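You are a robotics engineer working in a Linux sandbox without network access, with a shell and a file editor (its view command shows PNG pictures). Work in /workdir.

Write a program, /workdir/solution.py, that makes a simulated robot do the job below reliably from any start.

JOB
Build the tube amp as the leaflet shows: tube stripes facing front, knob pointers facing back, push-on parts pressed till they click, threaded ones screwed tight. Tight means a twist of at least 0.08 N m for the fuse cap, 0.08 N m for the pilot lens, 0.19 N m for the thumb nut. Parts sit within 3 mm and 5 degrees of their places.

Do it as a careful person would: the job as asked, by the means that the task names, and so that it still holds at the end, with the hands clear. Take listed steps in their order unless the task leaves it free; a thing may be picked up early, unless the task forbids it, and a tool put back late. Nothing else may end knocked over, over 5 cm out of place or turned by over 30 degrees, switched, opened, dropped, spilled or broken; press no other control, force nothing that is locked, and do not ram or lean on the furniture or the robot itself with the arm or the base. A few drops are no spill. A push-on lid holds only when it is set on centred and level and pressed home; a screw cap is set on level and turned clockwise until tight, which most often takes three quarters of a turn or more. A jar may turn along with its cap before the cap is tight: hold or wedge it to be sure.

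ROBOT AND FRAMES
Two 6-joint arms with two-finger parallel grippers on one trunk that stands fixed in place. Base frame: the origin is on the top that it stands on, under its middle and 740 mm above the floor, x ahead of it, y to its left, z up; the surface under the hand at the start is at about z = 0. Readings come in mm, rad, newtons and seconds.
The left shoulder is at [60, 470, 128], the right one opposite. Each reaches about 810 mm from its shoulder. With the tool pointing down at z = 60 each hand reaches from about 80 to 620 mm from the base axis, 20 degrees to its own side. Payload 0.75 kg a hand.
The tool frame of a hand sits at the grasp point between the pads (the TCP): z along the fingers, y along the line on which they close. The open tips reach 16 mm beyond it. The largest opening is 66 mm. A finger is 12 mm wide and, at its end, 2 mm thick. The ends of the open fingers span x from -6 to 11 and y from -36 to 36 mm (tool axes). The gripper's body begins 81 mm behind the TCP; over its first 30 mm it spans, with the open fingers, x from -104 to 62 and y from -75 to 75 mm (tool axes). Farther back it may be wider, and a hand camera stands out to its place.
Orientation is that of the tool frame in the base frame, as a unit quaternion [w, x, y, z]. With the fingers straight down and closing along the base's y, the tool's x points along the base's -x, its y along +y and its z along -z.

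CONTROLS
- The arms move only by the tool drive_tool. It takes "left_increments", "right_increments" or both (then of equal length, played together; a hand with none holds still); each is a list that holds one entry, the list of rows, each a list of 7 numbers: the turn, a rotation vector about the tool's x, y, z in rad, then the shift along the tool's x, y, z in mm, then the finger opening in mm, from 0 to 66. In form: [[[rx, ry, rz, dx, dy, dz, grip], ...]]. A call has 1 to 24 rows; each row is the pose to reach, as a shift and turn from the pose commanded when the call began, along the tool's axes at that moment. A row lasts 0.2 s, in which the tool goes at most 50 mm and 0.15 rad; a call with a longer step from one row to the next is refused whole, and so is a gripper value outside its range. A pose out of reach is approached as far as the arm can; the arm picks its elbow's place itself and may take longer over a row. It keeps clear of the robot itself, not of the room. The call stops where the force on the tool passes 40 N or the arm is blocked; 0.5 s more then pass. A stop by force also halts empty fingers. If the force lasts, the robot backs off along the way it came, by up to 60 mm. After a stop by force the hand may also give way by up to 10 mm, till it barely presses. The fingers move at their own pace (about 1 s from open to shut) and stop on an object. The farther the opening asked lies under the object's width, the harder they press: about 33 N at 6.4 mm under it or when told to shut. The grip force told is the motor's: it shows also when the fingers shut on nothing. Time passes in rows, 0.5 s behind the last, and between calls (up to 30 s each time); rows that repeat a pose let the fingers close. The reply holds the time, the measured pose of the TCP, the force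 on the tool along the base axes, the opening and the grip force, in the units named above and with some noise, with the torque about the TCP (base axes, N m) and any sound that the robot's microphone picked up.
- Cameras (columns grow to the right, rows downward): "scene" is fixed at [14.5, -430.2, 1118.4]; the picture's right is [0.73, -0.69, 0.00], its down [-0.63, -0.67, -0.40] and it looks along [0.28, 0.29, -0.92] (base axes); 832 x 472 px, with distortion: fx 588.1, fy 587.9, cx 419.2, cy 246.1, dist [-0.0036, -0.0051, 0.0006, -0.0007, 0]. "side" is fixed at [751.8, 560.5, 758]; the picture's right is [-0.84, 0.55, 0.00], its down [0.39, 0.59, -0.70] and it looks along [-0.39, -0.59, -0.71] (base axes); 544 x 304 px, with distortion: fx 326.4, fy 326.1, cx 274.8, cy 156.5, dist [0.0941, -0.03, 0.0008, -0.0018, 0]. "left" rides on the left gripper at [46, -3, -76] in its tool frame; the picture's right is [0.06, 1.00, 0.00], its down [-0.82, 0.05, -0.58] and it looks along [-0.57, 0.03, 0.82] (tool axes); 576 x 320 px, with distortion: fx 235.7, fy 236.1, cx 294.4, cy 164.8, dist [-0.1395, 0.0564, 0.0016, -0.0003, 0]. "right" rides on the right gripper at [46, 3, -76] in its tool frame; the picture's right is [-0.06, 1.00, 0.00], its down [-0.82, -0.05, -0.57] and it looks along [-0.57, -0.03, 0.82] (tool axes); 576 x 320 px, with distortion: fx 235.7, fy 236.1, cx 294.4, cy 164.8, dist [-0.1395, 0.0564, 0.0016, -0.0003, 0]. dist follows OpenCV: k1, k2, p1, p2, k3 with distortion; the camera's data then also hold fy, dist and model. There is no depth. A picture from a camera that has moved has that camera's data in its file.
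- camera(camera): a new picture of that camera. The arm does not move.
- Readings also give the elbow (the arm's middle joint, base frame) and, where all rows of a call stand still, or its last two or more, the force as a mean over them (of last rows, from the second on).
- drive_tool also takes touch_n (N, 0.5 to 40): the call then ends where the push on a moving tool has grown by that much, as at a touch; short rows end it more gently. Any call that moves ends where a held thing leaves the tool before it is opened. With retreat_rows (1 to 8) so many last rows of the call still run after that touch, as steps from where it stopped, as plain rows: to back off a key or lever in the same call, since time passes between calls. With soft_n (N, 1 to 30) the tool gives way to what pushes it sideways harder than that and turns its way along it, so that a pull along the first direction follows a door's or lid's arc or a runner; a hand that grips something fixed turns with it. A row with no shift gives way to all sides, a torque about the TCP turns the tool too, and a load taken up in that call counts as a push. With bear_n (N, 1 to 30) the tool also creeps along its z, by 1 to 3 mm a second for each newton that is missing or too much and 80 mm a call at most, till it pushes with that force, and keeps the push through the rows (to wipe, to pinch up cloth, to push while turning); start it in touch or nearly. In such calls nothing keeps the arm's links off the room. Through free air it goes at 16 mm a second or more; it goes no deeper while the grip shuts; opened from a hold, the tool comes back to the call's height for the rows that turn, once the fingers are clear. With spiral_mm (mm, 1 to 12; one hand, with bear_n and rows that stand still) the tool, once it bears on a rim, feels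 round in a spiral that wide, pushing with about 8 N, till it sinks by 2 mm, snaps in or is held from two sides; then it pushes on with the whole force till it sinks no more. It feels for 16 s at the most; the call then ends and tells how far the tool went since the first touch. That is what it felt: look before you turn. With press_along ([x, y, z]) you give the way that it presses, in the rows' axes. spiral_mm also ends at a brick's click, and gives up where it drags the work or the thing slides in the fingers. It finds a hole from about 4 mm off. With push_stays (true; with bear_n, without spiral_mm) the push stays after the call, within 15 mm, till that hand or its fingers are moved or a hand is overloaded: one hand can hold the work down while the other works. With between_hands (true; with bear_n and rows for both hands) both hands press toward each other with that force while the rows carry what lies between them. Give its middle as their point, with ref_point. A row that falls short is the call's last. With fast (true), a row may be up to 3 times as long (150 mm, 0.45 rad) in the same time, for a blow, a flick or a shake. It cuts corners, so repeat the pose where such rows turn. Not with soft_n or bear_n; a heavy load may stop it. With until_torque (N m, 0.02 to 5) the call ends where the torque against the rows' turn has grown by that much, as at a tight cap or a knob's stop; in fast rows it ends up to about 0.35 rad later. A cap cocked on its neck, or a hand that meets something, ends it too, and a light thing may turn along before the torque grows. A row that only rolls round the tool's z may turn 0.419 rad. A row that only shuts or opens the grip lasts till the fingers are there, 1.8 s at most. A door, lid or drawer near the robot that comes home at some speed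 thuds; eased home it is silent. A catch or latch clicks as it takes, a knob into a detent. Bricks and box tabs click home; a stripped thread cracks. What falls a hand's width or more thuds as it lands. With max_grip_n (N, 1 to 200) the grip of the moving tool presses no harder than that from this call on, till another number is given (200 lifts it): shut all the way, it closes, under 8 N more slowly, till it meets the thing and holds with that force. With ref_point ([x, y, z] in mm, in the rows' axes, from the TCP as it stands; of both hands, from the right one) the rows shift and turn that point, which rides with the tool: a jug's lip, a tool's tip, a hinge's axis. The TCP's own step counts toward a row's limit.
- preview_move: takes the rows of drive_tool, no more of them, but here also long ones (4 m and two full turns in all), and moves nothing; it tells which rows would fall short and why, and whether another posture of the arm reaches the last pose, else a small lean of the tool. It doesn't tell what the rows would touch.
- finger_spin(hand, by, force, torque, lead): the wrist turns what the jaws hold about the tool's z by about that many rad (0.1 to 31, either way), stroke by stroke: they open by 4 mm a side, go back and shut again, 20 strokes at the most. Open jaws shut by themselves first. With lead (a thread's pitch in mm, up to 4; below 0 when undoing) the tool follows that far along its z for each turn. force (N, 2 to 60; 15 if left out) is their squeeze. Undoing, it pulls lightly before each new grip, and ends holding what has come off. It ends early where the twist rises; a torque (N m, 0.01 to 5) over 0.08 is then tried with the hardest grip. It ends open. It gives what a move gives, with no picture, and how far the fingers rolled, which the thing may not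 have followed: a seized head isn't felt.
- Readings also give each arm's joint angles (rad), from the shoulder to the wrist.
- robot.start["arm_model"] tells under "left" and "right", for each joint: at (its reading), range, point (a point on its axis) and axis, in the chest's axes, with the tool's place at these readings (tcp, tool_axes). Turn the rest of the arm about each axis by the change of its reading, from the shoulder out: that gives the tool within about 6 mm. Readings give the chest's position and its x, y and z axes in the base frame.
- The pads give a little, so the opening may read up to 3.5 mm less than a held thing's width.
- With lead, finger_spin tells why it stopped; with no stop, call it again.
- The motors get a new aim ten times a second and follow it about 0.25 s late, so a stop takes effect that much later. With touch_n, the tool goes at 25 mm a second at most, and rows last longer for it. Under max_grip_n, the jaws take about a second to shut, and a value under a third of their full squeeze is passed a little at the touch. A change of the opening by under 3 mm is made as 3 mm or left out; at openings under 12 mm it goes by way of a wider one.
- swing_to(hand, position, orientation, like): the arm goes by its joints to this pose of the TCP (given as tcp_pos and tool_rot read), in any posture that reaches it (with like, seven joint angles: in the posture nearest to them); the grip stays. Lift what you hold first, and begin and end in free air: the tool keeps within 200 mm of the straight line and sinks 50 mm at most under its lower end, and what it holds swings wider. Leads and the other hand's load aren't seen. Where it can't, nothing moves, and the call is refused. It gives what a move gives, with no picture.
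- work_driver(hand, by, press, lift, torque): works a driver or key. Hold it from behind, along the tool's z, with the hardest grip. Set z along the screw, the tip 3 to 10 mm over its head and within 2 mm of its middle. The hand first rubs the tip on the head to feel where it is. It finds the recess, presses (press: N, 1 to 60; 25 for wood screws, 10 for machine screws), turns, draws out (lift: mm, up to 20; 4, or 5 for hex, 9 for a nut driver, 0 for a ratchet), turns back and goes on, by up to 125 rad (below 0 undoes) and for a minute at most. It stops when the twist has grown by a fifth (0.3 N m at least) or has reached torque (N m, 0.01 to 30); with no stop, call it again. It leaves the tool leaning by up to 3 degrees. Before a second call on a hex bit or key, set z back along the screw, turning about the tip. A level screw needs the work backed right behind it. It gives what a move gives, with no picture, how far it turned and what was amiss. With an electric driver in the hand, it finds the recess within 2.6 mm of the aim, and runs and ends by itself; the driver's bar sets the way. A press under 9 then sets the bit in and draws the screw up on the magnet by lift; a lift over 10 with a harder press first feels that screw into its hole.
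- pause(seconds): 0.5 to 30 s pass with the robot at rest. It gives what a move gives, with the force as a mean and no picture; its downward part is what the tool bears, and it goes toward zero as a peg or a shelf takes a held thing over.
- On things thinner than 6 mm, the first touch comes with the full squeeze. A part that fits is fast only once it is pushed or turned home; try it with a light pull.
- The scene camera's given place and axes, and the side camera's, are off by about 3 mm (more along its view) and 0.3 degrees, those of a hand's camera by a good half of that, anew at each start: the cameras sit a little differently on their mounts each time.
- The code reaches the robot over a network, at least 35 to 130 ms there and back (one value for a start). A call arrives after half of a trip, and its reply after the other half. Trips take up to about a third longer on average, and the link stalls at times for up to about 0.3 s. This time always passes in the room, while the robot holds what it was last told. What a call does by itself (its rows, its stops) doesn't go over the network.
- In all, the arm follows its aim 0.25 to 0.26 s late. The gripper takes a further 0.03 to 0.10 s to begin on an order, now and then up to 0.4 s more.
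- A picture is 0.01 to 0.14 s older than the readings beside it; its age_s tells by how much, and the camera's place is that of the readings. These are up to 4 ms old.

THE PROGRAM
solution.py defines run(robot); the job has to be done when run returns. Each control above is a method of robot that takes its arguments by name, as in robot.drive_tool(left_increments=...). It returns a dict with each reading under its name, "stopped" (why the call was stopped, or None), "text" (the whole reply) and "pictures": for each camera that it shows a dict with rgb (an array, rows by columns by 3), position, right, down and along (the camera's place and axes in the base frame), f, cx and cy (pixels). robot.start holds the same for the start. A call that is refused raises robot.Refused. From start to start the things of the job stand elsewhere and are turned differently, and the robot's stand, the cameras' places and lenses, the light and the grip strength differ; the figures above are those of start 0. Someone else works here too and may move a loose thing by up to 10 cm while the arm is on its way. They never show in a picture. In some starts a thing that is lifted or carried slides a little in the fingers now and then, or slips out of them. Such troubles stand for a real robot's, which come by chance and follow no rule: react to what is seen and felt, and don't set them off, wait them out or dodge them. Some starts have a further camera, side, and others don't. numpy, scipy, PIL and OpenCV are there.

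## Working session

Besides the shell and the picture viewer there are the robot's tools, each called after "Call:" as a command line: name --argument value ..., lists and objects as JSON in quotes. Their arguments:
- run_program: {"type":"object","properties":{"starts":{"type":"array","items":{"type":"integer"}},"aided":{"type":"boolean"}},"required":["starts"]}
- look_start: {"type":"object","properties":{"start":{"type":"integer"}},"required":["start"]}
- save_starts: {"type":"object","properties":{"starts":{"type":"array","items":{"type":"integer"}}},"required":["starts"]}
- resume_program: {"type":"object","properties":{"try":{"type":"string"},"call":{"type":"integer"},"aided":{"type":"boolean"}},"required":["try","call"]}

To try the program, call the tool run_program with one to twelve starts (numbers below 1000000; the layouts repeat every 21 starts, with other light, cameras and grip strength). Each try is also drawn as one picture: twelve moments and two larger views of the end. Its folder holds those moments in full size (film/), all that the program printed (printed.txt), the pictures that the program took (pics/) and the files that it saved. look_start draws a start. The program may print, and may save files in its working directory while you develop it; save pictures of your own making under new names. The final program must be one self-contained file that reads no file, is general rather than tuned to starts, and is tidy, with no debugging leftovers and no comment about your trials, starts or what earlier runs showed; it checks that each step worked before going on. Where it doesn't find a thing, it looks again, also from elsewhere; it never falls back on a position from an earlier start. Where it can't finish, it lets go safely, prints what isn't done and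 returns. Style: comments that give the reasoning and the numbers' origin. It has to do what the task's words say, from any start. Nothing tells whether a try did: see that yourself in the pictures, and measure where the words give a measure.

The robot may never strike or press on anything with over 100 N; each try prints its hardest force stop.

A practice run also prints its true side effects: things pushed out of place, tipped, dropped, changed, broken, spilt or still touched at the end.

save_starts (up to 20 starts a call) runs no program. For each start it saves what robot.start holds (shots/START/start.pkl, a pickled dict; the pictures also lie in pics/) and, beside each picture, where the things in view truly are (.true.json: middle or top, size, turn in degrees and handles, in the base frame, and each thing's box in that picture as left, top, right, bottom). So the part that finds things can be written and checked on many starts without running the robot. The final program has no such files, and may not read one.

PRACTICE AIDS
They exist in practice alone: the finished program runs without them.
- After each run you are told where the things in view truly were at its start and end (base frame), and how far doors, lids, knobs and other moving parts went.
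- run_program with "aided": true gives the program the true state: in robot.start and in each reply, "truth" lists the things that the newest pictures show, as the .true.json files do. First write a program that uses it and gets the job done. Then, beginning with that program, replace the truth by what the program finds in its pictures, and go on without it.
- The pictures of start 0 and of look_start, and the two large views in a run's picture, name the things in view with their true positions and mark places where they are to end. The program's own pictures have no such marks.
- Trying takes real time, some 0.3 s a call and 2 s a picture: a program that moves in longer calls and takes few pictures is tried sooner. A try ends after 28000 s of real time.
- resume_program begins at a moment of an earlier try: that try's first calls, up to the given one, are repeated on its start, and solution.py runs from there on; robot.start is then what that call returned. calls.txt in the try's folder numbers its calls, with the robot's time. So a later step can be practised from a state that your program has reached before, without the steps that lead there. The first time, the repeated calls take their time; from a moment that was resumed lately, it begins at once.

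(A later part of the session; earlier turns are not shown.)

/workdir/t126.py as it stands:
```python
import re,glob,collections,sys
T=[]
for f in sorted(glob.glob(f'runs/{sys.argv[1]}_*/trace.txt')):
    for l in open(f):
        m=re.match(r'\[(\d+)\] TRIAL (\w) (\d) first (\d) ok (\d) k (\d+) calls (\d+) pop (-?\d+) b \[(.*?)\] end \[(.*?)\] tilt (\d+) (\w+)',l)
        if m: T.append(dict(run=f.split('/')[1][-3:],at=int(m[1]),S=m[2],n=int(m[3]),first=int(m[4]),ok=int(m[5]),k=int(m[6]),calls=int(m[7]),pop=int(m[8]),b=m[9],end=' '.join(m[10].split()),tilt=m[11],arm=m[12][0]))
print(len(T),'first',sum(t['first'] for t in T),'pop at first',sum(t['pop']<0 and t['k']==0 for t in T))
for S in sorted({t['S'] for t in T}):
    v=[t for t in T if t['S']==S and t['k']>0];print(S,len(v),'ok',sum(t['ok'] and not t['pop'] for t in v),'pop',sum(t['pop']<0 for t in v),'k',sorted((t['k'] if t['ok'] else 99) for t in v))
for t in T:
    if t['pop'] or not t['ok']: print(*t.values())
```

Call:
run_program --starts '[222,226,228,229,230,232,234,236]' --aided true

```text
start 222: the program ran to its end; ended at 1487 s after 737 calls; force stops 0; side effects: none; picture: runs/048_start222/film.png
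truly, at the start (base frame, mm): amp chassis middle [355.0, -6.0, 90.0], turned 6.0 degrees; tube guard middle [346.0, -469.0, 24.0], turned 5.0 degrees; small tube middle [231.0, 308.0, 38.0], turned -87.0 degrees; tube shield middle [408.0, 285.0, 23.0], turned -143.0 degrees; small tube middle [234.0, 246.0, 38.0], turned -87.0 degrees; tube shield middle [353.0, 303.0, 23.0], turned -32.0 degrees; small tube middle [237.0, 184.0, 38.0], turned -87.0 degrees; tube shield middle [364.0, 190.0, 39.0], turned -87.0 degrees; power tube middle [298.0, 249.0, 56.0], turned -62.0 degrees; power tube middle [301.0, 187.0, 56.0], turned -122.0 degrees; rectifier tube middle [295.0, 311.0, 52.0], turned -72.0 degrees; filter capacitor middle [413.0, 351.0, 22.0], turned -105.0 degrees; filter capacitor middle [433.0, 186.0, 22.0], turned -91.0 degrees; amp knob middle [254.0, -344.0, 17.0], turned -167.0 degrees; amp knob middle [301.0, -344.0, 17.0], turned -55.0 degrees; amp knob middle [361.0, -339.0, 17.0], turned -15.0 degrees
truly, at the end (base frame, mm): amp chassis middle [355.0, -6.0, 90.0], turned 6.0 degrees; tube guard middle [346.0, -469.0, 24.0], turned 5.0 degrees; small tube middle [258.0, -76.0, 86.0], turned -144.0 degrees; tube shield middle [258.0, -76.0, 87.0], turned -114.0 degrees; small tube middle [304.0, -72.0, 86.0], turned 1.0 degrees; tube shield middle [349.0, -67.0, 87.0], turned -172.0 degrees; small tube middle [349.0, -67.0, 86.0], turned 162.0 degrees; tube shield middle [304.0, -72.0, 87.0], turned -131.0 degrees; power tube middle [297.0, 250.0, 56.0], turned -63.0 degrees; power tube middle [300.0, 188.0, 56.0], turned -122.0 degrees; rectifier tube middle [294.0, 312.0, 52.0], turned -73.0 degrees; filter capacitor middle [413.0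, 351.0, 22.0], turned -107.0 degrees; filter capacitor middle [432.0, 186.0, 22.0], turned -91.0 degrees; amp knob middle [254.0, -344.0, 17.0], turned -167.0 degrees; amp knob middle [301.0, -344.0, 17.0], turned -55.0 degrees; amp knob middle [361.0, -339.0, 17.0], turned -15.0 degrees
[322] Trouble: the shield has levered another part out.
[468] Trouble: the shield has levered another part out.
[665] Trouble: the shield has levered another part out.
['10@735'] 7 cpu 189 wall 1910

start 226: the program ran to its end; ended at 1449 s after 767 calls; force stops 0; side effects: none; picture: runs/048_start226/film.png
truly, at the start (base frame, mm): amp chassis middle [268.0, -47.0, 90.0], turned 7.0 degrees; tube guard middle [340.0, -455.0, 24.0], turned 0.0 degrees; small tube middle [244.0, 307.0, 38.0], turned -90.0 degrees; tube shield middle [368.0, 317.0, 23.0], turned -79.0 degrees; small tube middle [244.0, 245.0, 38.0], turned -90.0 degrees; tube shield middle [372.0, 245.0, 39.0], turned -90.0 degrees; small tube middle [244.0, 183.0, 38.0], turned -90.0 degrees; tube shield middle [449.0, 186.0, 23.0], turned -129.0 degrees; power tube middle [308.0, 245.0, 56.0], turned -65.0 degrees; power tube middle [308.0, 183.0, 56.0], turned -125.0 degrees; rectifier tube middle [308.0, 307.0, 52.0], turned -75.0 degrees; filter capacitor middle [463.0, 330.0, 22.0], turned -82.0 degrees; filter capacitor middle [433.0, 244.0, 22.0], turned -51.0 degrees; amp knob middle [244.0, -314.0, 17.0], turned 150.0 degrees; amp knob middle [305.0, -327.0, 17.0], turned -60.0 degrees; amp knob middle [365.0, -327.0, 17.0], turned -20.0 degrees
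truly, at the end (base frame, mm): amp chassis middle [268.0, -47.0, 90.0], turned 7.0 degrees; tube guard middle [340.0, -455.0, 24.0], turned 0.0 degrees; small tube middle [171.0, -118.0, 86.0], turned -59.0 degrees; tube shield middle [171.0, -118.0, 87.0], turned -143.0 degrees; small tube middle [217.0, -113.0, 86.0], turned -56.0 degrees; tube shield middle [263.0, -108.0, 87.0], turned -9.0 degrees; small tube middle [263.0, -107.0, 86.0], turned -163.0 degrees; tube shield middle [217.0, -113.0, 87.0], turned -73.0 degrees; power tube middle [306.0, 247.0, 56.0], turned -65.0 degrees; power tube middle [306.0, 185.0, 56.0], turned -125.0 degrees; rectifier tube middle [306.0, 308.0, 52.0], turned -75.0 degrees; filter capacitor middle [462.0, 331.0, 22.0], turned -80.0 degrees; filter capacitor middle [431.0, 245.0, 22.0], turned -51.0 degrees; amp knob middle [244.0, -314.0, 17.0], turned 150.0 degrees; amp knob middle [305.0, -327.0, 17.0], turned -60.0 degrees; amp knob middle [365.0, -327.0, 17.0], turned -20.0 degrees
['10@765'] 7 cpu 165 wall 1929

start 228: the program ran to its end; ended at 1357 s after 736 calls; force stops 0; side effects: none; picture: runs/048_start228/film.png
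truly, at the start (base frame, mm): amp chassis middle [320.0, -77.0, 90.0], turned -90.0 degrees; tube guard middle [350.0, -460.0, 24.0], turned -3.0 degrees; small tube middle [244.0, 307.0, 38.0], turned -90.0 degrees; tube shield middle [446.0, 325.0, 23.0], turned -175.0 degrees; small tube middle [244.0, 245.0, 38.0], turned -90.0 degrees; tube shield middle [438.0, 123.0, 15.0], turned -105.0 degrees; small tube middle [244.0, 183.0, 38.0], turned -90.0 degrees; tube shield middle [386.0, 179.0, 23.0], turned -93.0 degrees; power tube middle [308.0, 245.0, 56.0], turned -65.0 degrees; power tube middle [308.0, 183.0, 56.0], turned -125.0 degrees; rectifier tube middle [308.0, 307.0, 52.0], turned -75.0 degrees; filter capacitor middle [400.0, 335.0, 22.0], turned 33.0 degrees; filter capacitor middle [365.0, 279.0, 22.0], turned 120.0 degrees; amp knob middle [261.0, -328.0, 17.0], turned -143.0 degrees; amp knob middle [321.0, -331.0, 17.0], turned -63.0 degrees; amp knob middle [381.0, -334.0, 17.0], turned -23.0 degrees
truly, at the end (base frame, mm): amp chassis middle [320.0, -77.0, 90.0], turned -90.0 degrees; tube guard middle [350.0, -460.0, 24.0], turned -3.0 degrees; small tube middle [260.0, 27.0, 86.0], turned -100.0 degrees; tube shield middle [260.0, -65.0, 87.0], turned -163.0 degrees; small tube middle [260.0, -19.0, 86.0], turned 163.0 degrees; tube shield middle [260.0, -19.0, 87.0], turned -89.0 degrees; small tube middle [260.0, -65.0, 86.0], turned 172.0 degrees; tube shield middle [260.0, 27.0, 87.0], turned 39.0 degrees; power tube middle [308.0, 245.0, 56.0], turned -65.0 degrees; power tube middle [308.0, 183.0, 56.0], turned -125.0 degrees; rectifier tube middle [308.0, 307.0, 52.0], turned -75.0 degrees; filter capacitor middle [400.0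, 335.0, 22.0], turned 34.0 degrees; filter capacitor middle [365.0, 279.0, 22.0], turned 120.0 degrees; amp knob middle [261.0, -328.0, 17.0], turned -143.0 degrees; amp knob middle [321.0, -331.0, 17.0], turned -63.0 degrees; amp knob middle [381.0, -334.0, 17.0], turned -23.0 degrees
['10@734'] 7 cpu 171 wall 1770

start 229: the program ran to its end; ended at 2215 s after 1319 calls; force stops 0; side effects: none; picture: runs/048_start229/film.png
truly, at the start (base frame, mm): amp chassis middle [285.0, -42.0, 90.0], turned -7.0 degrees; tube guard middle [341.0, -447.0, 24.0], turned -1.0 degrees; small tube middle [244.0, 307.0, 38.0], turned -90.0 degrees; tube shield middle [378.0, 341.0, 23.0], turned 91.0 degrees; small tube middle [244.0, 245.0, 38.0], turned -90.0 degrees; tube shield middle [443.0, 329.0, 23.0], turned -128.0 degrees; small tube middle [244.0, 183.0, 38.0], turned -90.0 degrees; tube shield middle [398.0, 147.0, 23.0], turned 55.0 degrees; power tube middle [308.0, 245.0, 56.0], turned -65.0 degrees; power tube middle [308.0, 183.0, 56.0], turned -125.0 degrees; rectifier tube middle [308.0, 307.0, 52.0], turned -75.0 degrees; filter capacitor middle [391.0, 238.0, 22.0], turned -50.0 degrees; filter capacitor middle [158.0, 359.0, 14.0], turned -4.0 degrees; amp knob middle [248.0, -318.0, 17.0], turned -141.0 degrees; amp knob middle [308.0, -319.0, 17.0], turned -61.0 degrees; amp knob middle [368.0, -320.0, 17.0], turned -21.0 degrees
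truly, at the end (base frame, mm): amp chassis middle [285.0, -42.0, 90.0], turned -7.0 degrees; tube guard middle [341.0, -447.0, 24.0], turned -1.0 degrees; small tube middle [267.0, -101.0, 86.0], turned 98.0 degrees; tube shield middle [175.0, -90.0, 87.0], turned 142.0 degrees; small tube middle [175.0, -90.0, 86.0], turned -139.0 degrees; tube shield middle [221.0, -95.0, 87.0], turned 157.0 degrees; small tube middle [221.0, -95.0, 86.0], turned 174.0 degrees; tube shield middle [267.0, -100.0, 87.0], turned 174.0 degrees; power tube middle [308.0, 246.0, 56.0], turned -65.0 degrees; power tube middle [307.0, 184.0, 56.0], turned -125.0 degrees; rectifier tube middle [308.0, 308.0, 52.0], turned -75.0 degrees; filter capacitor middle [391.0, 239.0, 22.0], turned -51.0 degrees; filter capacitor middle [158.0, 359.0, 14.0], turned -4.0 degrees; amp knob middle [248.0, -318.0, 17.0], turned -141.0 degrees; amp knob middle [308.0, -319.0, 17.0], turned -61.0 degrees; amp knob middle [368.0, -320.0, 17.0], turned -21.0 degrees
[731] Trouble: the shield does not go into its place.
[1210] Trouble: the shield does not go into its place.
['10@1317'] 7 cpu 179 wall 3038

start 230: the program ran to its end; ended at 1938 s after 1028 calls; force stops 0; side effects: none; picture: runs/048_start230/film.png
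truly, at the start (base frame, mm): amp chassis middle [286.0, -33.0, 90.0], turned 14.0 degrees; tube guard middle [340.0, -405.0, 24.0], turned 0.0 degrees; small tube middle [229.0, 360.0, 38.0], turned -90.0 degrees; tube shield middle [378.0, 515.0, 15.0], turned 75.0 degrees; small tube middle [229.0, 298.0, 38.0], turned -90.0 degrees; tube shield middle [352.0, 237.0, 23.0], turned -113.0 degrees; small tube middle [229.0, 236.0, 38.0], turned -90.0 degrees; tube shield middle [419.0, 313.0, 23.0], turned -174.0 degrees; power tube middle [293.0, 298.0, 56.0], turned -65.0 degrees; power tube middle [293.0, 236.0, 56.0], turned -125.0 degrees; rectifier tube middle [293.0, 360.0, 52.0], turned -75.0 degrees; filter capacitor middle [366.0, 142.0, 14.0], turned 41.0 degrees; filter capacitor middle [423.0, 393.0, 22.0], turned -56.0 degrees; amp knob middle [245.0, -277.0, 17.0], turned -140.0 degrees; amp knob middle [305.0, -277.0, 17.0], turned -60.0 degrees; amp knob middle [365.0, -277.0, 17.0], turned -20.0 degrees
truly, at the end (base frame, mm): amp chassis middle [286.0, -33.0, 90.0], turned 14.0 degrees; tube guard middle [340.0, -405.0, 24.0], turned 0.0 degrees; small tube middle [200.0, -117.0, 86.0], turned 134.0 degrees; tube shield middle [289.0, -94.0, 87.0], turned -102.0 degrees; small tube middle [244.0, -105.0, 86.0], turned 153.0 degrees; tube shield middle [200.0, -117.0, 87.0], turned 98.0 degrees; small tube middle [289.0, -94.0, 86.0], turned 166.0 degrees; tube shield middle [244.0, -105.0, 87.0], turned -28.0 degrees; power tube middle [293.0, 298.0, 56.0], turned -65.0 degrees; power tube middle [293.0, 236.0, 56.0], turned -125.0 degrees; rectifier tube middle [293.0, 360.0, 52.0], turned -75.0 degrees; filter capacitor middle [365.0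, 142.0, 14.0], turned 41.0 degrees; filter capacitor middle [423.0, 393.0, 22.0], turned -54.0 degrees; amp knob middle [245.0, -277.0, 17.0], turned -140.0 degrees; amp knob middle [305.0, -277.0, 17.0], turned -60.0 degrees; amp knob middle [365.0, -277.0, 17.0], turned -20.0 degrees
[332] Trouble: the shield has levered another part out.
[786] Trouble: the shield has levered another part out.
[944] Trouble: the shield has levered another part out.
['10@1026'] 7 cpu 194 wall 2473

start 232: the program ran to its end; ended at 1597 s after 814 calls; force stops 0; side effects: none; picture: runs/048_start232/film.png
truly, at the start (base frame, mm): amp chassis middle [283.0, -89.0, 90.0], turned -175.0 degrees; tube guard middle [340.0, -455.0, 24.0], turned 0.0 degrees; small tube middle [236.0, 312.0, 38.0], turned -94.0 degrees; tube shield middle [455.0, 329.0, 23.0], turned -160.0 degrees; small tube middle [232.0, 250.0, 38.0], turned -94.0 degrees; tube shield middle [466.0, 276.0, 22.0], turned 0.0 degrees; small tube middle [228.0, 188.0, 38.0], turned -94.0 degrees; tube shield middle [447.0, 196.0, 23.0], turned 55.0 degrees; power tube middle [296.0, 246.0, 56.0], turned -69.0 degrees; power tube middle [292.0, 184.0, 56.0], turned -129.0 degrees; rectifier tube middle [300.0, 308.0, 52.0], turned -79.0 degrees; filter capacitor middle [387.0, 148.0, 22.0], turned 15.0 degrees; filter capacitor middle [362.0, 360.0, 19.0], turned -110.0 degrees; amp knob middle [259.0, -314.0, 17.0], turned -156.0 degrees; amp knob middle [305.0, -327.0, 17.0], turned -60.0 degrees; amp knob middle [354.0, -328.0, 17.0], turned 33.0 degrees
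truly, at the end (base frame, mm): amp chassis middle [283.0, -89.0, 90.0], turned -175.0 degrees; tube guard middle [340.0, -455.0, 24.0], turned 0.0 degrees; small tube middle [381.0, -20.0, 86.0], turned -109.0 degrees; tube shield middle [335.0, -24.0, 87.0], turned 115.0 degrees; small tube middle [290.0, -28.0, 86.0], turned 162.0 degrees; tube shield middle [290.0, -28.0, 87.0], turned 145.0 degrees; small tube middle [335.0, -24.0, 86.0], turned 31.0 degrees; tube shield middle [381.0, -20.0, 87.0], turned 31.0 degrees; power tube middle [296.0, 246.0, 56.0], turned -69.0 degrees; power tube middle [292.0, 184.0, 56.0], turned -129.0 degrees; rectifier tube middle [299.0, 308.0, 52.0], turned -79.0 degrees; filter capacitor middle [387.0, 148.0, 22.0], turned 15.0 degrees; filter capacitor middle [363.0, 360.0, 19.0], turned -139.0 degrees; amp knob middle [259.0, -314.0, 17.0], turned -156.0 degrees; amp knob middle [305.0, -327.0, 17.0], turned -60.0 degrees; amp knob middle [354.0, -328.0, 17.0], turned 33.0 degrees
[307] Trouble: the shield has levered another part out.
[443] Trouble: the shield has levered another part out.
['10@812'] 7 cpu 171 wall 2056

start 234: the program ran to its end; ended at 1333 s after 758 calls; force stops 0; side effects: none; picture: runs/048_start234/film.png
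truly, at the start (base frame, mm): amp chassis middle [268.0, -109.0, 90.0], turned 165.0 degrees; tube guard middle [340.0, -455.0, 24.0], turned 0.0 degrees; small tube middle [244.0, 307.0, 38.0], turned -90.0 degrees; tube shield middle [372.0, 307.0, 39.0], turned -90.0 degrees; small tube middle [244.0, 245.0, 38.0], turned -90.0 degrees; tube shield middle [415.0, 338.0, 23.0], turned -179.0 degrees; small tube middle [244.0, 183.0, 38.0], turned -90.0 degrees; tube shield middle [372.0, 183.0, 39.0], turned -90.0 degrees; power tube middle [308.0, 245.0, 56.0], turned -65.0 degrees; power tube middle [308.0, 183.0, 56.0], turned -125.0 degrees; rectifier tube middle [308.0, 307.0, 52.0], turned -75.0 degrees; filter capacitor middle [424.0, 237.0, 22.0], turned 85.0 degrees; filter capacitor middle [456.0, 186.0, 22.0], turned -78.0 degrees; amp knob middle [264.0, -338.0, 17.0], turned 3.0 degrees; amp knob middle [305.0, -327.0, 17.0], turned -60.0 degrees; amp knob middle [352.0, -339.0, 17.0], turned 170.0 degrees
truly, at the end (base frame, mm): amp chassis middle [268.0, -109.0, 90.0], turned 165.0 degrees; tube guard middle [340.0, -455.0, 24.0], turned 0.0 degrees; small tube middle [384.0, -79.0, 86.0], turned -67.0 degrees; tube shield middle [340.0, -67.0, 87.0], turned -159.0 degrees; small tube middle [295.0, -55.0, 86.0], turned -56.0 degrees; tube shield middle [295.0, -55.0, 87.0], turned 100.0 degrees; small tube middle [340.0, -67.0, 86.0], turned -167.0 degrees; tube shield middle [384.0, -79.0, 87.0], turned -10.0 degrees; power tube middle [307.0, 246.0, 56.0], turned -65.0 degrees; power tube middle [307.0, 184.0, 56.0], turned -125.0 degrees; rectifier tube middle [307.0, 308.0, 52.0], turned -75.0 degrees; filter capacitor middle [423.0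, 237.0, 22.0], turned 85.0 degrees; filter capacitor middle [455.0, 187.0, 22.0], turned -78.0 degrees; amp knob middle [264.0, -338.0, 17.0], turned 3.0 degrees; amp knob middle [305.0, -327.0, 17.0], turned -60.0 degrees; amp knob middle [352.0, -339.0, 17.0], turned 170.0 degrees
['10@756'] 7 cpu 145 wall 1778

start 236: the program ran to its end; ended at 1410 s after 726 calls; force stops 2, the hardest at 45 N; side effects: none; picture: runs/048_start236/film.png
truly, at the start (base frame, mm): amp chassis middle [300.0, -33.0, 90.0], turned -15.0 degrees; tube guard middle [330.0, -447.0, 24.0], turned -2.0 degrees; small tube middle [244.0, 307.0, 38.0], turned -90.0 degrees; tube shield middle [432.0, 234.0, 23.0], turned 95.0 degrees; small tube middle [244.0, 245.0, 38.0], turned -90.0 degrees; tube shield middle [372.0, 245.0, 39.0], turned -90.0 degrees; small tube middle [244.0, 183.0, 38.0], turned -90.0 degrees; tube shield middle [372.0, 183.0, 39.0], turned -90.0 degrees; power tube middle [308.0, 245.0, 56.0], turned -65.0 degrees; power tube middle [308.0, 183.0, 56.0], turned -125.0 degrees; rectifier tube middle [308.0, 307.0, 52.0], turned -75.0 degrees; filter capacitor middle [425.0, 415.0, 14.0], turned -85.0 degrees; filter capacitor middle [486.0, 190.0, 19.0], turned 55.0 degrees; amp knob middle [240.0, -316.0, 17.0], turned -142.0 degrees; amp knob middle [300.0, -318.0, 17.0], turned -62.0 degrees; amp knob middle [360.0, -320.0, 17.0], turned -22.0 degrees
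truly, at the end (base frame, mm): amp chassis middle [300.0, -33.0, 90.0], turned -15.0 degrees; tube guard middle [330.0, -447.0, 24.0], turned -2.0 degrees; small tube middle [272.0, -88.0, 86.0], turned 16.0 degrees; tube shield middle [184.0, -64.0, 87.0], turned 176.0 degrees; small tube middle [184.0, -64.0, 86.0], turned -149.0 degrees; tube shield middle [228.0, -76.0, 87.0], turned 14.0 degrees; small tube middle [228.0, -76.0, 86.0], turned 116.0 degrees; tube shield middle [272.0, -88.0, 87.0], turned 152.0 degrees; power tube middle [307.0, 247.0, 56.0], turned -66.0 degrees; power tube middle [307.0, 185.0, 56.0], turned -125.0 degrees; rectifier tube middle [308.0, 309.0, 52.0], turned -76.0 degrees; filter capacitor middle [425.0, 415.0, 14.0], turned -85.0 degrees; filter capacitor middle [487.0, 192.0, 19.0], turned 57.0 degrees; amp knob middle [240.0, -316.0, 17.0], turned -142.0 degrees; amp knob middle [300.0, -318.0, 17.0], turned -62.0 degrees; amp knob middle [360.0, -320.0, 17.0], turned -22.0 degrees
[493] Trouble: the shield has levered another part out.
[653] Trouble: the shield has levered another part out.
['10@724'] 7 cpu 199 wall 1759
```

```bash
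cd /workdir && python3 t126.py 048; python3 t127.py 048; grep -h TRIAL runs/048_*/printed.txt | wc -l
```

```text
115 first 42 pop at first 1
B 26 ok 24 pop 2 k [1, 2, 2, 2, 2, 2, 2, 4, 4, 4, 5, 5, 6, 8, 9, 9, 9, 9, 11, 11, 14, 15, 17, 22, 99, 99]
L 23 ok 15 pop 5 k [1, 1, 1, 1, 2, 2, 3, 3, 3, 3, 4, 4, 4, 7, 13, 99, 99, 99, 99, 99, 99, 99, 99]
M 23 ok 16 pop 2 k [1, 1, 1, 2, 2, 2, 2, 2, 3, 3, 9, 10, 10, 11, 12, 14, 99, 99, 99, 99, 99, 99, 99]
222 317 M 2 0 0 9 25 -1 -0.2  0.8 0.8 3.3 10.2 50 l
222 463 L 2 0 0 11 29 -1 -0.6  1.  -1.9 2.7 8.6 15 l
222 660 L 2 0 0 11 27 -1 -0.3 -1.1 1. -2.3 10.5 45 l
226 372 M 0 0 0 14 33 0 -0.  0. 0.8 -1.6 11. 15 r
226 649 L 2 0 0 14 36 0 -0.3 -0.1 -1.9 -0.2 5.8 29 l
229 381 L 5 0 0 14 35 0 0.1 0.2 -1.8 -0.3 12. 46 l
229 1011 M 5 0 0 14 37 0  0.4 -0.3 0.4 -0.7 9.9 46 l
230 327 L 3 0 0 1 10 -1 -0.6  0.2 -3.9 0. 9.1 58 l
230 524 M 1 0 0 14 34 0 0.8 0.6 2. -0.2 10.1 15 r
230 662 M 2 0 0 0 5 -1  0.6 -0.6 1. -2.3 9.9 44 l
232 284 B 1 0 0 13 22 -1  0.7 -0.7 2.2 -1.1 9.4 61 l
232 302 L 2 0 0 3 14 -1 0.3 0.3 1.3 0.7 9.4 60 l
232 438 L 2 0 0 3 12 -1  0.1 -0.6 0.9 -1. 10.2 63 l
232 658 M 4 0 0 14 35 0 -0.2  0.1 1. 0.3 9.4 62 l
234 556 L 5 0 0 14 38 0 -0.6  0.5 -1.4 -0.4 9.5 30 l
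234 717 M 4 0 0 14 36 0 0.6 0.  -0. 0.1 12.1 57 l
236 488 B 3 0 0 1 10 -1  0.4 -1.  3.5 -0.5 9.5 16 l
236 648 M 1 0 0 6 18 -1 -0.5 -0.5 0.3 -3.6 9.5 31 l
0
```

```bash
cd /workdir && cat sm.sh tr.sh; ls runs/048_start229; ./sm.sh 048_start229 "TRIAL|Trouble" 200 | head -40
```

```text
#!/bin/bash
# sm.sh run pattern [width]
grep -E "$2" runs/$1/trace.txt | sed 's/ \+/ /g; s/\[ /[/g; s/stopped in row/STOP/; s/(right hand)//; s/(left hand)//; s/(the readings are from after the stop)//; s/{.bear_n[^}]*}//; s/the \(left\|right\) tool went since the first touch/went/; s/{.until_torque.: /{/; s/{.max_grip_n.: /{g/' | cut -c1-${3:-170}
#!/bin/bash
# tr.sh run from to  : trace lines between calls
awk -v a=$2 -v b=$3 '{n=substr($1,2)+0; if(n>=a&&n<=b)print}' runs/$1/trace.txt | sed 's/ \+/ /g; s/\[ /[/g; s/stopped in row/STOP/; s/(right hand)//; s/(left hand)//; s/(the readings are from after the stop)//' | cut -c1-${4:-190}
calls.txt
film
film.png
log.pkl
pics
printed.txt
solution.py
trace.txt
[266] TRIAL M 0 first 0 ok 1 k 2 calls 14 pop 0 b [0. -0.] end [-0.5 0.2 2.3] tilt 45 left
[279] TRIAL L 1 first 1 ok 1 k 0 calls 9 pop 0 b [-0.2 -0.1] end [-0.7 -0.4 4.2] tilt 46 left
[293] TRIAL B 2 first 1 ok 1 k 0 calls 10 pop 0 b [-1. -0.2] end [-0.9 -0.2 3.5] tilt 46 left
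[304] TRIAL M 3 first 1 ok 1 k 0 calls 7 pop 0 b [-0.7 -0.3] end [-0.8 -0.4 4. ] tilt 46 left
[342] TRIAL B 4 first 0 ok 1 k 22 calls 34 pop 0 b [-0.1 1.2] end [-1.4 0.3 2.6] tilt 46 left
[381] TRIAL L 5 first 0 ok 0 k 14 calls 35 pop 0 b [0.1 0.2] end [-1.8 -0.3 12. ] tilt 46 left
[450] TRIAL B 0 first 1 ok 1 k 0 calls 4 pop 0 b [0. 0.] end [-0.2 0.6 4.8] tilt 61 left
[464] TRIAL M 1 first 1 ok 1 k 0 calls 10 pop 0 b [0. 0.3] end [0.1 0.1 3.7] tilt 61 left
[478] TRIAL L 2 first 1 ok 1 k 0 calls 10 pop 0 b [-0.4 0.1] end [-1.2 0.2 4.6] tilt 61 left
[498] TRIAL L 3 first 0 ok 1 k 3 calls 16 pop 0 b [-0.3 -0.9] end [-1.1 0.2 3.7] tilt 62 left
[511] TRIAL M 4 first 1 ok 1 k 0 calls 9 pop 0 b [-1.3 1. ] end [-1.2 0.7 2.8] tilt 61 left
[540] TRIAL B 5 first 0 ok 1 k 14 calls 25 pop 0 b [-0.5 -1. ] end [-1.2 1.2 4.5] tilt 61 left
[731] PRINT Trouble: the shield does not go into its place.
[898] TRIAL B 0 first 0 ok 1 k 9 calls 16 pop 0 b [-0. 0.] end [-0.6 0.7 3.3] tilt 45 left
[915] TRIAL M 1 first 0 ok 1 k 2 calls 13 pop 0 b [0.4 -0.4] end [-0.4 1.2 2.4] tilt 45 left
[938] TRIAL L 2 first 0 ok 1 k 3 calls 19 pop 0 b [-0.1 0.4] end [-0.8 0.5 4.2] tilt 45 left
[958] TRIAL B 3 first 0 ok 1 k 2 calls 16 pop 0 b [-0.6 0.7] end [-0.7 0.3 1.9] tilt 46 left
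[970] TRIAL L 4 first 1 ok 1 k 0 calls 8 pop 0 b [0. 0.2] end [-0.4 0.2 4.6] tilt 45 left
[1011] TRIAL M 5 first 0 ok 0 k 14 calls 37 pop 0 b [0.4 -0.3] end [0.4 -0.7 9.9] tilt 46 left
[1210] PRINT Trouble: the shield does not go into its place.
```

```bash
cd /workdir && cat src/e_arm.py && cat src/i_job.py
```

```text
# ------------------------------------------------------------------------------------------------
# An arm: where it truly is, and how to get it where it should be
# ------------------------------------------------------------------------------------------------

# A joint comes to rest this far behind its command (friction) and this far below it (weight).
FRICTION = np.array([2.7, 15.0, 6.0, 2.5, 3.2, 3.4]) * 1e-3
SAG = np.array([0.0, 14.0, 5.0, 0.0, 3.0, 0.0]) * 1e-3
STIFFNESS = np.array([170, 220, 390, 62, 150, 20]) * 1e3  # N mm per rad, from pushing on the chassis
# What the readings leave open, as standard deviations: the joints' zeros, the twist of the arm's stand
# against the chassis as the scene camera has placed it, and the twist of the camera on its mount.
ERROR_SIZES = np.r_[rad([0.8, 0.5, 0.7, 2.0, 2.5, 3.0]), rad([0.2, 0.2, 0.6]), 6, 6, 1, rad([0.17] * 3), 1.3, 1.3, 1.8]
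VIEW_ERROR = spread(0.08, 0.25)  # what these errors leave unexplained of a camera's pose
SOLID = 15.0  # N: the hand has come down on something, for friction alone reads up to about 11
ROW_TURN, ROW_SHIFT, ROWS = 0.14, 46.0, 20  # under drive_tool's limits, and a call stays under half a turn


class Ear:
    """Counts the push fits that are heard snapping home, less those that are heard popping out."""

    def __init__(self):
        self.clicks = 0

    def listen(self, reply):
        for sounds in reply["text"].split("heard:")[1:]:
            self.clicks += sounds.split("\n")[0].count("snap") - sounds.split("\n")[0].count("pop")
        return reply


class Arm:
    """Joint angles here are those read; poses are true ones, as far as the pictures have taught the errors."""

    def __init__(self, robot, side, ear):
        self.robot, self.side, self.ear = robot, side, ear
        model = robot.start["arm_model"][side]
        self.shoulder = np.add(robot.start["chest position"], model["point"][1])
        self.errors, self.doubt = np.zeros(18), np.diag(ERROR_SIZES ** 2)
        self.opening, self.part = FULL_OPENING, None
        self.note(robot.start)
        self.command, self.friction = self.joints - SAG, np.zeros(6)  # the latter: how far the command leads each joint
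        self.lens = View(robot.start["pictures"][side])
        self.nominal_mount = inv(joint_frames(self.shoulder, self.joints)[-1]) @ self.lens.frame

    def note(self, reply):
        """Takes over the readings of a reply."""
        w, *xyz = reply[self.side + "_tool_rot"]
        self.joints = solve_joints(self.shoulder, pose(reply[self.side + "_tcp_pos"], Rotation.from_quat([*xyz, w]).as_matrix()))
        self.width, self.bearing = reply[self.side + "_width"], reply[self.side + "_ft_force"][2]

    @property
    def stand(self):
        return pose(self.shoulder) @ nudged(np.eye(4), self.errors[6:12]) @ pose(-self.shoulder)

    @property
    def mount(self):
        return self.nominal_mount @ nudged(np.eye(4), self.errors[12:])

    @property
    def tool(self):
        return self.tool_at(self.joints)

    def tool_at(self, joints):
        return self.stand @ joint_frames(self.shoulder, joints + self.errors[:6])[-1]

    def joints_for(self, tool):
        return solve_joints(self.shoulder, inv(self.stand) @ tool) - self.errors[:6]

    def error_slopes(self, joints=None):
        """How each error twists the camera."""
        joints = self.joints if joints is None else joints
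        tool = self.tool_at(joints)
        camera = tool @ self.mount
        return np.hstack([carried(place_of(camera) - place_of(tool)) @ jacobian(self.shoulder, joints + self.errors[:6]),
                          carried(place_of(camera) - self.shoulder), np.kron(np.eye(2), camera[:3, :3])])

    def picture(self):
        picture = self.ear.listen(self.robot.camera(camera=self.side))["pictures"][self.side]
        # The arm creeps on a little after a move, and the picture comes with the fresher reading.
        self.joints = solve_joints(self.shoulder, camera_pose(picture) @ inv(self.nominal_mount))
        view = View(picture)
        view.joints = self.joints
        view.block_fingers(inv(self.mount), self.width)
        self.locate(view)
        return view

    def would_show(self, cameras, points):
        """For each of these poses of its camera: which points would be in the picture and clear of the fingers."""
        self.lens.block_fingers(inv(self.mount), self.opening)
        return self.lens.shows(self.lens.project(points, cameras))

    def locate(self, view):
        """Gives a view of this hand its pose, by the errors as they are known now."""
        slopes = self.error_slopes(view.joints)
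        view.frame, view.doubt = self.tool_at(view.joints) @ self.mount, slopes @ self.doubt @ slopes.T + VIEW_ERROR

    def drive(self, rows, **options):
        """Plays rows of turn and shift with the fingers' present order. Gives why it stopped, if it did."""
        rows = np.c_[rows, np.full(len(rows), self.opening)]
        reply = self.ear.listen(self.robot.drive_tool(**{self.side + "_increments": [rows.tolist()]}, **options))
        self.note(reply)
        stopped = reply["stopped"] or ("a pose is out of reach" if "out of reach" in reply["text"] else None)
        if stopped:
            self.command, self.friction = self.joints, np.clip(SAG, -FRICTION, FRICTION)  # a stop sets the command to the reading
        return stopped

    def strain(self, joints, force, point):
        """How far the command must lead the soft joints for the tool's point to push straight down with this force.
        A command that merely lies lower would also push sideways, and so tilt the part or slide the chassis."""
        lever = self.tool_at(joints)[:3, :3] @ point
        return -force * np.r_[np.cross(lever, Z), Z] @ jacobian(self.shoulder, joints + self.errors[:6]) / STIFFNESS

    def follow(self, path, rest=0, force=0.0, point=(0, 0, 0), pace=ROW_SHIFT, **options):
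        """Moves through these joint angles, leading each joint by its friction, and pushing down if a force is given.
        The command goes at most `pace` mm a row and stands still for `rest` rows at the end."""
        leads = [self.friction]
        for step in np.diff(np.vstack([self.joints, path]), axis=0):
            # A step of a tenth of the friction isn't worth turning the lead round, which is itself that uncertain.
            leads.append(np.clip(leads[-1] + 10 * step, -FRICTION, FRICTION))
        strains = np.array([self.strain(joints, force, point) for joints in path]) if force else 0
        commands = np.vstack([self.command, np.add(path, leads[1:]) - SAG + strains])
        while True:
            poses = joint_frames(self.shoulder, commands)[-1]
            steps = twist_between(poses[:-1], poses[1:])
            long = np.flatnonzero((norm(steps[:, :3], axis=1) > ROW_TURN) | (norm(steps[:, 3:], axis=1) > pace))
            if not len(long):
                break
            commands = np.insert(commands, long + 1, (commands[long] + commands[long + 1]) / 2, axis=0)
        poses = np.concatenate([poses] + [poses[-1:]] * rest)
        for first in range(0, len(poses) - 1, ROWS):
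            rows = inv(poses[first]) @ poses[first + 1:first + 1 + ROWS]
            stopped = self.drive(np.c_[rotation_vector(rows[:, :3, :3]), place_of(rows)], **options)
            if stopped:
                return stopped
        self.command, self.friction = commands[-1], leads[-1]
        if not force:  # in free air the readings show where the command truly lies
            self.friction = 0.7 * self.friction + 0.3 * np.clip(self.command + SAG - self.joints, -FRICTION, FRICTION)
            self.command = self.joints + self.friction - SAG
        return None

    def line(self, goal, step):
        """Joint angles along the straight line to a pose."""
        twist = twist_between(self.tool, goal)
        count = int(np.ceil(max(norm(twist[3:]) / step, norm(twist[:3]) / 0.1, 1e-6)))
        path = self.joints_for(nudged(self.tool, np.linspace(0, 1, count + 1)[1:, None] * twist))
        if joint_slack(path).min() < -0.1 or np.abs(np.diff(np.vstack([self.joints, path]), axis=0)).max() > 1.0:
            raise Trouble(f"the {self.side} arm can't go straight there")
        return path

    def glide(self, goal, step=12.0, **options):
        return self.follow(self.line(goal, step), **options)

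    def settle(self, goal, point=(0, 0, 0), across=1.2, upright=1.8):
        """Goes straight to a pose and corrects till a point of the tool is within these mm of its place.
        Each move ends about 1 mm off by chance, so finer limits only mean more tries."""
        def miss():
            return (apply(self.tool, [point]) - apply(goal, [point]))[0]

        for _ in range(4):
            off, bearing = miss(), self.bearing
            if norm(off[:2]) < across and abs(off[2]) < upright and norm(twist_between(self.tool, goal)[:3]) < rad(1):
                return
            # The shoulder has the most friction, and leaving the height as it is mostly spares it a reversal.
            stopped = self.glide(shift(z=off[2] * (abs(off[2]) < upright)) @ goal, rest=1)
            if stopped:
                raise Trouble(f"the {self.side} arm was stopped: {stopped}")
            # Against something solid each correction adds some 8 N.
            if miss()[2] > upright and self.bearing > max(bearing + 5, SOLID):
                self.relax()
                raise Trouble(f"the {self.side} hand has come down on something")
        if norm(miss()[:2]) > 4.5 or abs(miss()[2]) > 10:
            raise Trouble(f"the {self.side} arm does not get to its place")

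    def relax(self):
        """Takes the push off, and stays where it is."""
        self.friction = np.zeros(6)
        self.follow([self.joints], pace=15)

    def feel_for_hole(self, radius):
        """Bears down lightly and feels round for the hole that a held part has missed."""
        self.drive(np.zeros((2, 6)), bear_n=8, spiral_mm=radius, press_along=(-self.tool[2, :3]).tolist())
        self.command, self.friction = self.joints, np.clip(SAG, -FRICTION, FRICTION)

    def set_fingers(self, opening):
        self.opening = float(np.clip(opening, 0, FULL_OPENING))
        self.drive(np.zeros((1, 6)))


# ------------------------------------------------------------------------------------------------
# The job
# ------------------------------------------------------------------------------------------------

TRIES = 12  # for each step


class Job(Fitter):
    def __init__(self, robot):
        super().__init__(robot)
        self.seats = self.cell.seats

    def loose_part(self, seat):
        """The part that stands loose in the seat, or else the one of its kind that is easiest to take."""
        loose = [part for part in self.cell.parts if part.kind is seat.kind and part.seat in (None, seat)]
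        if not loose:
            raise Trouble(f"no {seat.kind.name} is to be seen")
        return min(loose, key=lambda part: (not seat.holds(part.frame), self.planner.ease(part, part.frame)))

    def confirm(self, part):
        if not self.cell.inspect(part):
            raise Trouble(f"a {part.kind.name} is not where it seemed to be")

    def plan_with_care(self, part, seat):
        """Plans a move, and anew as long as the hand would come near other parts that haven't been looked at closely."""
        hand = hand_spheres(part.kind.opening)
        while True:
            move = self.planner.plan(part, seat)
            centres = apply(part.frame @ move.grasp, hand[:, :3])
            near = [other for other in self.cell.parts
                    if not other.checked and not other.seat and clearance(other.solids(), centres, hand[:, 3]) < 15]
            if not near:
                return move
            for other in near:
                self.confirm(other)

    def bring(self, seat):
        """Brings a part to the seat, by way of other places if need be, and holds it there. Gives the last move."""
        part = self.loose_part(seat)
        for _ in range(6):
            self.confirm(part)
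            if self.planner.ease(part, part.frame) > 5.5:  # no grasp at all, or only such as have failed
                self.push_free(part)
                continue
            move = self.plan_with_care(part, seat)
            self.pick(part, move)
            self.set_in(part, move)
            if move.seat is seat:
                seat.part, part.seat = part, seat
                return move
            self.open_and_rise(move.arm, part)
            part.loosen(4, 3)
        raise Trouble(f"the {part.kind.name} does not come to its place")

    def check_seated(self, seat, arm):
        """Looks at the part that the hand has just let go of. Gives how high it is above home, or None if it doesn't show."""
        part = seat.part
        self.cell.slid()
        view, offset = self.cell.look(arm), inv(seat.frame) @ part.frame
        part.frame = seat.frame @ shift(z=np.clip(offset[2, 3], 0, seat.play)) @ turn(Z, yaw_of(offset))
        part.doubt = np.zeros((6, 6))
        if not self.sight(part, view, (0.5, 0.5, 3), (0.4, 0.4, 1.5), part.frame):
            return None
        return place_of(part.frame - seat.frame)[2]

    def push_on(self, seat):
        move, ear = self.bring(seat), self.cell.ear
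        arm, part = move.arm, seat.part
        # The guard only lies on its posts; all else clicks, some parts already while they are set in.
        if seat.play and not ear.clicks:
            self.press(arm, seat.frame @ move.spin @ inv(part.hold), place_of(part.hold))
        if ear.clicks < 0:
            part.seat = None
            raise Trouble(f"the {part.kind.name} has levered another part out")
        self.open_and_rise(arm, part)
        height = self.check_seated(seat, arm)
        if seat.play and not ear.clicks and height is not None:
            height = self.check_seated(seat, self.press_on_top(part))
        if ear.clicks < 1 and (seat.play or height is None or height > 2.5):
            raise Trouble(f"the {part.kind.name} has not gone home")
        # Nothing sets a part straight in its socket, nor does it turn once it has clicked: it must come out again.
        if part.kind.marked and abs(self.cell.read_mark(part) or 0) > rad(3.2):  # of the 5 allowed; the reading may be off by 1.8
            raise Trouble(f"the {part.kind.name} faces the wrong way")

    def screw_in(self, seat):
        if not seat.filled:
            move = self.bring(seat)
            self.stroke(move.arm, seat.part, move.stroke, TIGHT_TWIST)  # till the thread has caught, the part would lean when let go
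            self.open_and_rise(move.arm, seat.part)
        part = seat.part
        for _ in range(45):  # a nut takes 38 rad, and far from the arm a stroke is short
            offset = inv(seat.frame) @ part.frame
            part.frame = seat.frame @ shift(z=np.clip(offset[2, 3], 0, seat.play)) @ turn(Z, yaw_of(offset))
            move = self.planner.plan_stroke(part)
            self.grip(part, move)
            seated = self.stroke(move.arm, part, move.stroke, SEATED_TWIST)
            # A stop takes the load off, so that a second, slow twist starts from nothing and proves the tightness.
            tight = seated and self.stroke(move.arm, part, 0.6, TIGHT_TWIST, 0.04)
            self.open_and_rise(move.arm, part)
            self.cell.slid()
            if tight:
                height = self.check_seated(seat, move.arm)
                if height is None or height < 2.5:
                    return
                # Tight while still high: the thread is crossed.
                self.grip(part, move)
                self.stroke(move.arm, part, -1.5, 1)
                self.open_and_rise(move.arm, part)
        raise Trouble(f"the {part.kind.name} does not get tight")

    def fill(self, seat):
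        (self.screw_in if seat.threaded else self.push_on)(seat)
        seat.part.frame, seat.fast = seat.frame, True

    def empty_hands(self):
        """Sets down what a hand holds, unless it stands in its seat or is gone."""
        for arm in self.cell.arms:
            part = arm.part
            if part:
                arm.relax()
                part.move(arm.tool @ part.hold)
            if part and arm.width < part.kind.width - 8:
                arm.part = part.hold = None
                self.cell.lose(part)
            elif part:
                if not part.seat:
                    self.lift_clear(arm)
                    self.set_in(part, self.planner.plan_aside(arm))
                self.open_and_rise(arm, part)

    def press_again(self, near):
        """A pop without a snap means that a push-on part near this seat is loose. Presses the nearest ones till one clicks."""
        ear, pushed = self.cell.ear, [seat for seat in self.seats[::-1] if seat.fast and seat.play and not seat.threaded]
        suspects = sorted(pushed, key=lambda seat: norm(place_of(seat.frame - near.frame)[:2]))[:3]
        for seat in 2 * suspects:
            if ear.clicks < 0:
                with suppress(Trouble):
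                    self.press_on_top(seat.part)
        if suspects and ear.clicks < 0:
            suspects[0].fast = False
        ear.clicks = max(ear.clicks, 0)

    def recover(self, seat):
        """After a trouble: frees the hands and makes sure of where things are."""
        cell = self.cell
        self.planner.snags += [arm.tool for arm in cell.arms]
        self.empty_hands()
        cell.follow_stands()
        for part in cell.parts:
            part.checked = False
        part = seat.part
        if seat.filled:
            part.seat = None
            if cell.inspect(part) and seat.threaded and seat.holds(part.frame) and axis_of(part.frame)[2] > np.cos(rad(8)):
                part.seat = seat  # its thread has caught
        # What stands loose in the seat may cover the part that has popped out. The next try takes it away.
        if not any(part.kind is seat.kind and not part.seat and seat.holds(part.frame) for part in cell.parts):
            self.press_again(seat)
        for kind in KINDS.values():
            if cell.missing(kind) and (kind is seat.kind or kind in cell.last_seen):
                cell.look_for(kind)

    def persist(self, step, remedy):
        """Tries a step, with the remedy before each further try. Says whether it worked."""
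        for attempt in range(TRIES):
            try:
                if attempt:
                    remedy()
                step()
                return True
            except (Trouble, self.cell.robot.Refused) as trouble:
                print(f"Trouble: {trouble}.")
        return False

    def build(self):
        if not self.persist(self.cell.get_to_know, self.empty_hands):
            raise Trouble("the things are not found")
        for seat in self.seats:
            self.cell.ear.clicks, self.planner.snags = 0, []
            # A part that is in its seat, though not proved fast, doesn't stand in the way of the next steps.
            if not self.persist(lambda: self.fill(seat), lambda: self.recover(seat)) and not seat.filled:
                raise Trouble(f"the {seat.kind.name} can't be fitted")
            self.empty_hands()
            self.press_again(seat)

    def withdraw(self):
        """Lets go and takes the arms away, as far as that can be done."""
        try:
            self.empty_hands()
        except (Trouble, self.cell.robot.Refused):
            for arm in self.cell.arms:
                if arm.part:
                    arm.glide(shift(z=-60) @ arm.tool, step=4, touch_n=8)
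                    self.open_and_rise(arm, arm.part)
        for arm in self.cell.arms:
            self.cell.park(arm)


def run(robot):
    job = Job(robot)
    for stage in (job.build, job.withdraw):
        try:
            stage()
        except (Trouble, robot.Refused) as trouble:
            print(f"Stopped: {trouble}.")
    left = [seat.kind.name for seat in job.seats if not seat.fast]
    print("Not done: " + ", ".join(left) if left else "The amp is built.")
```

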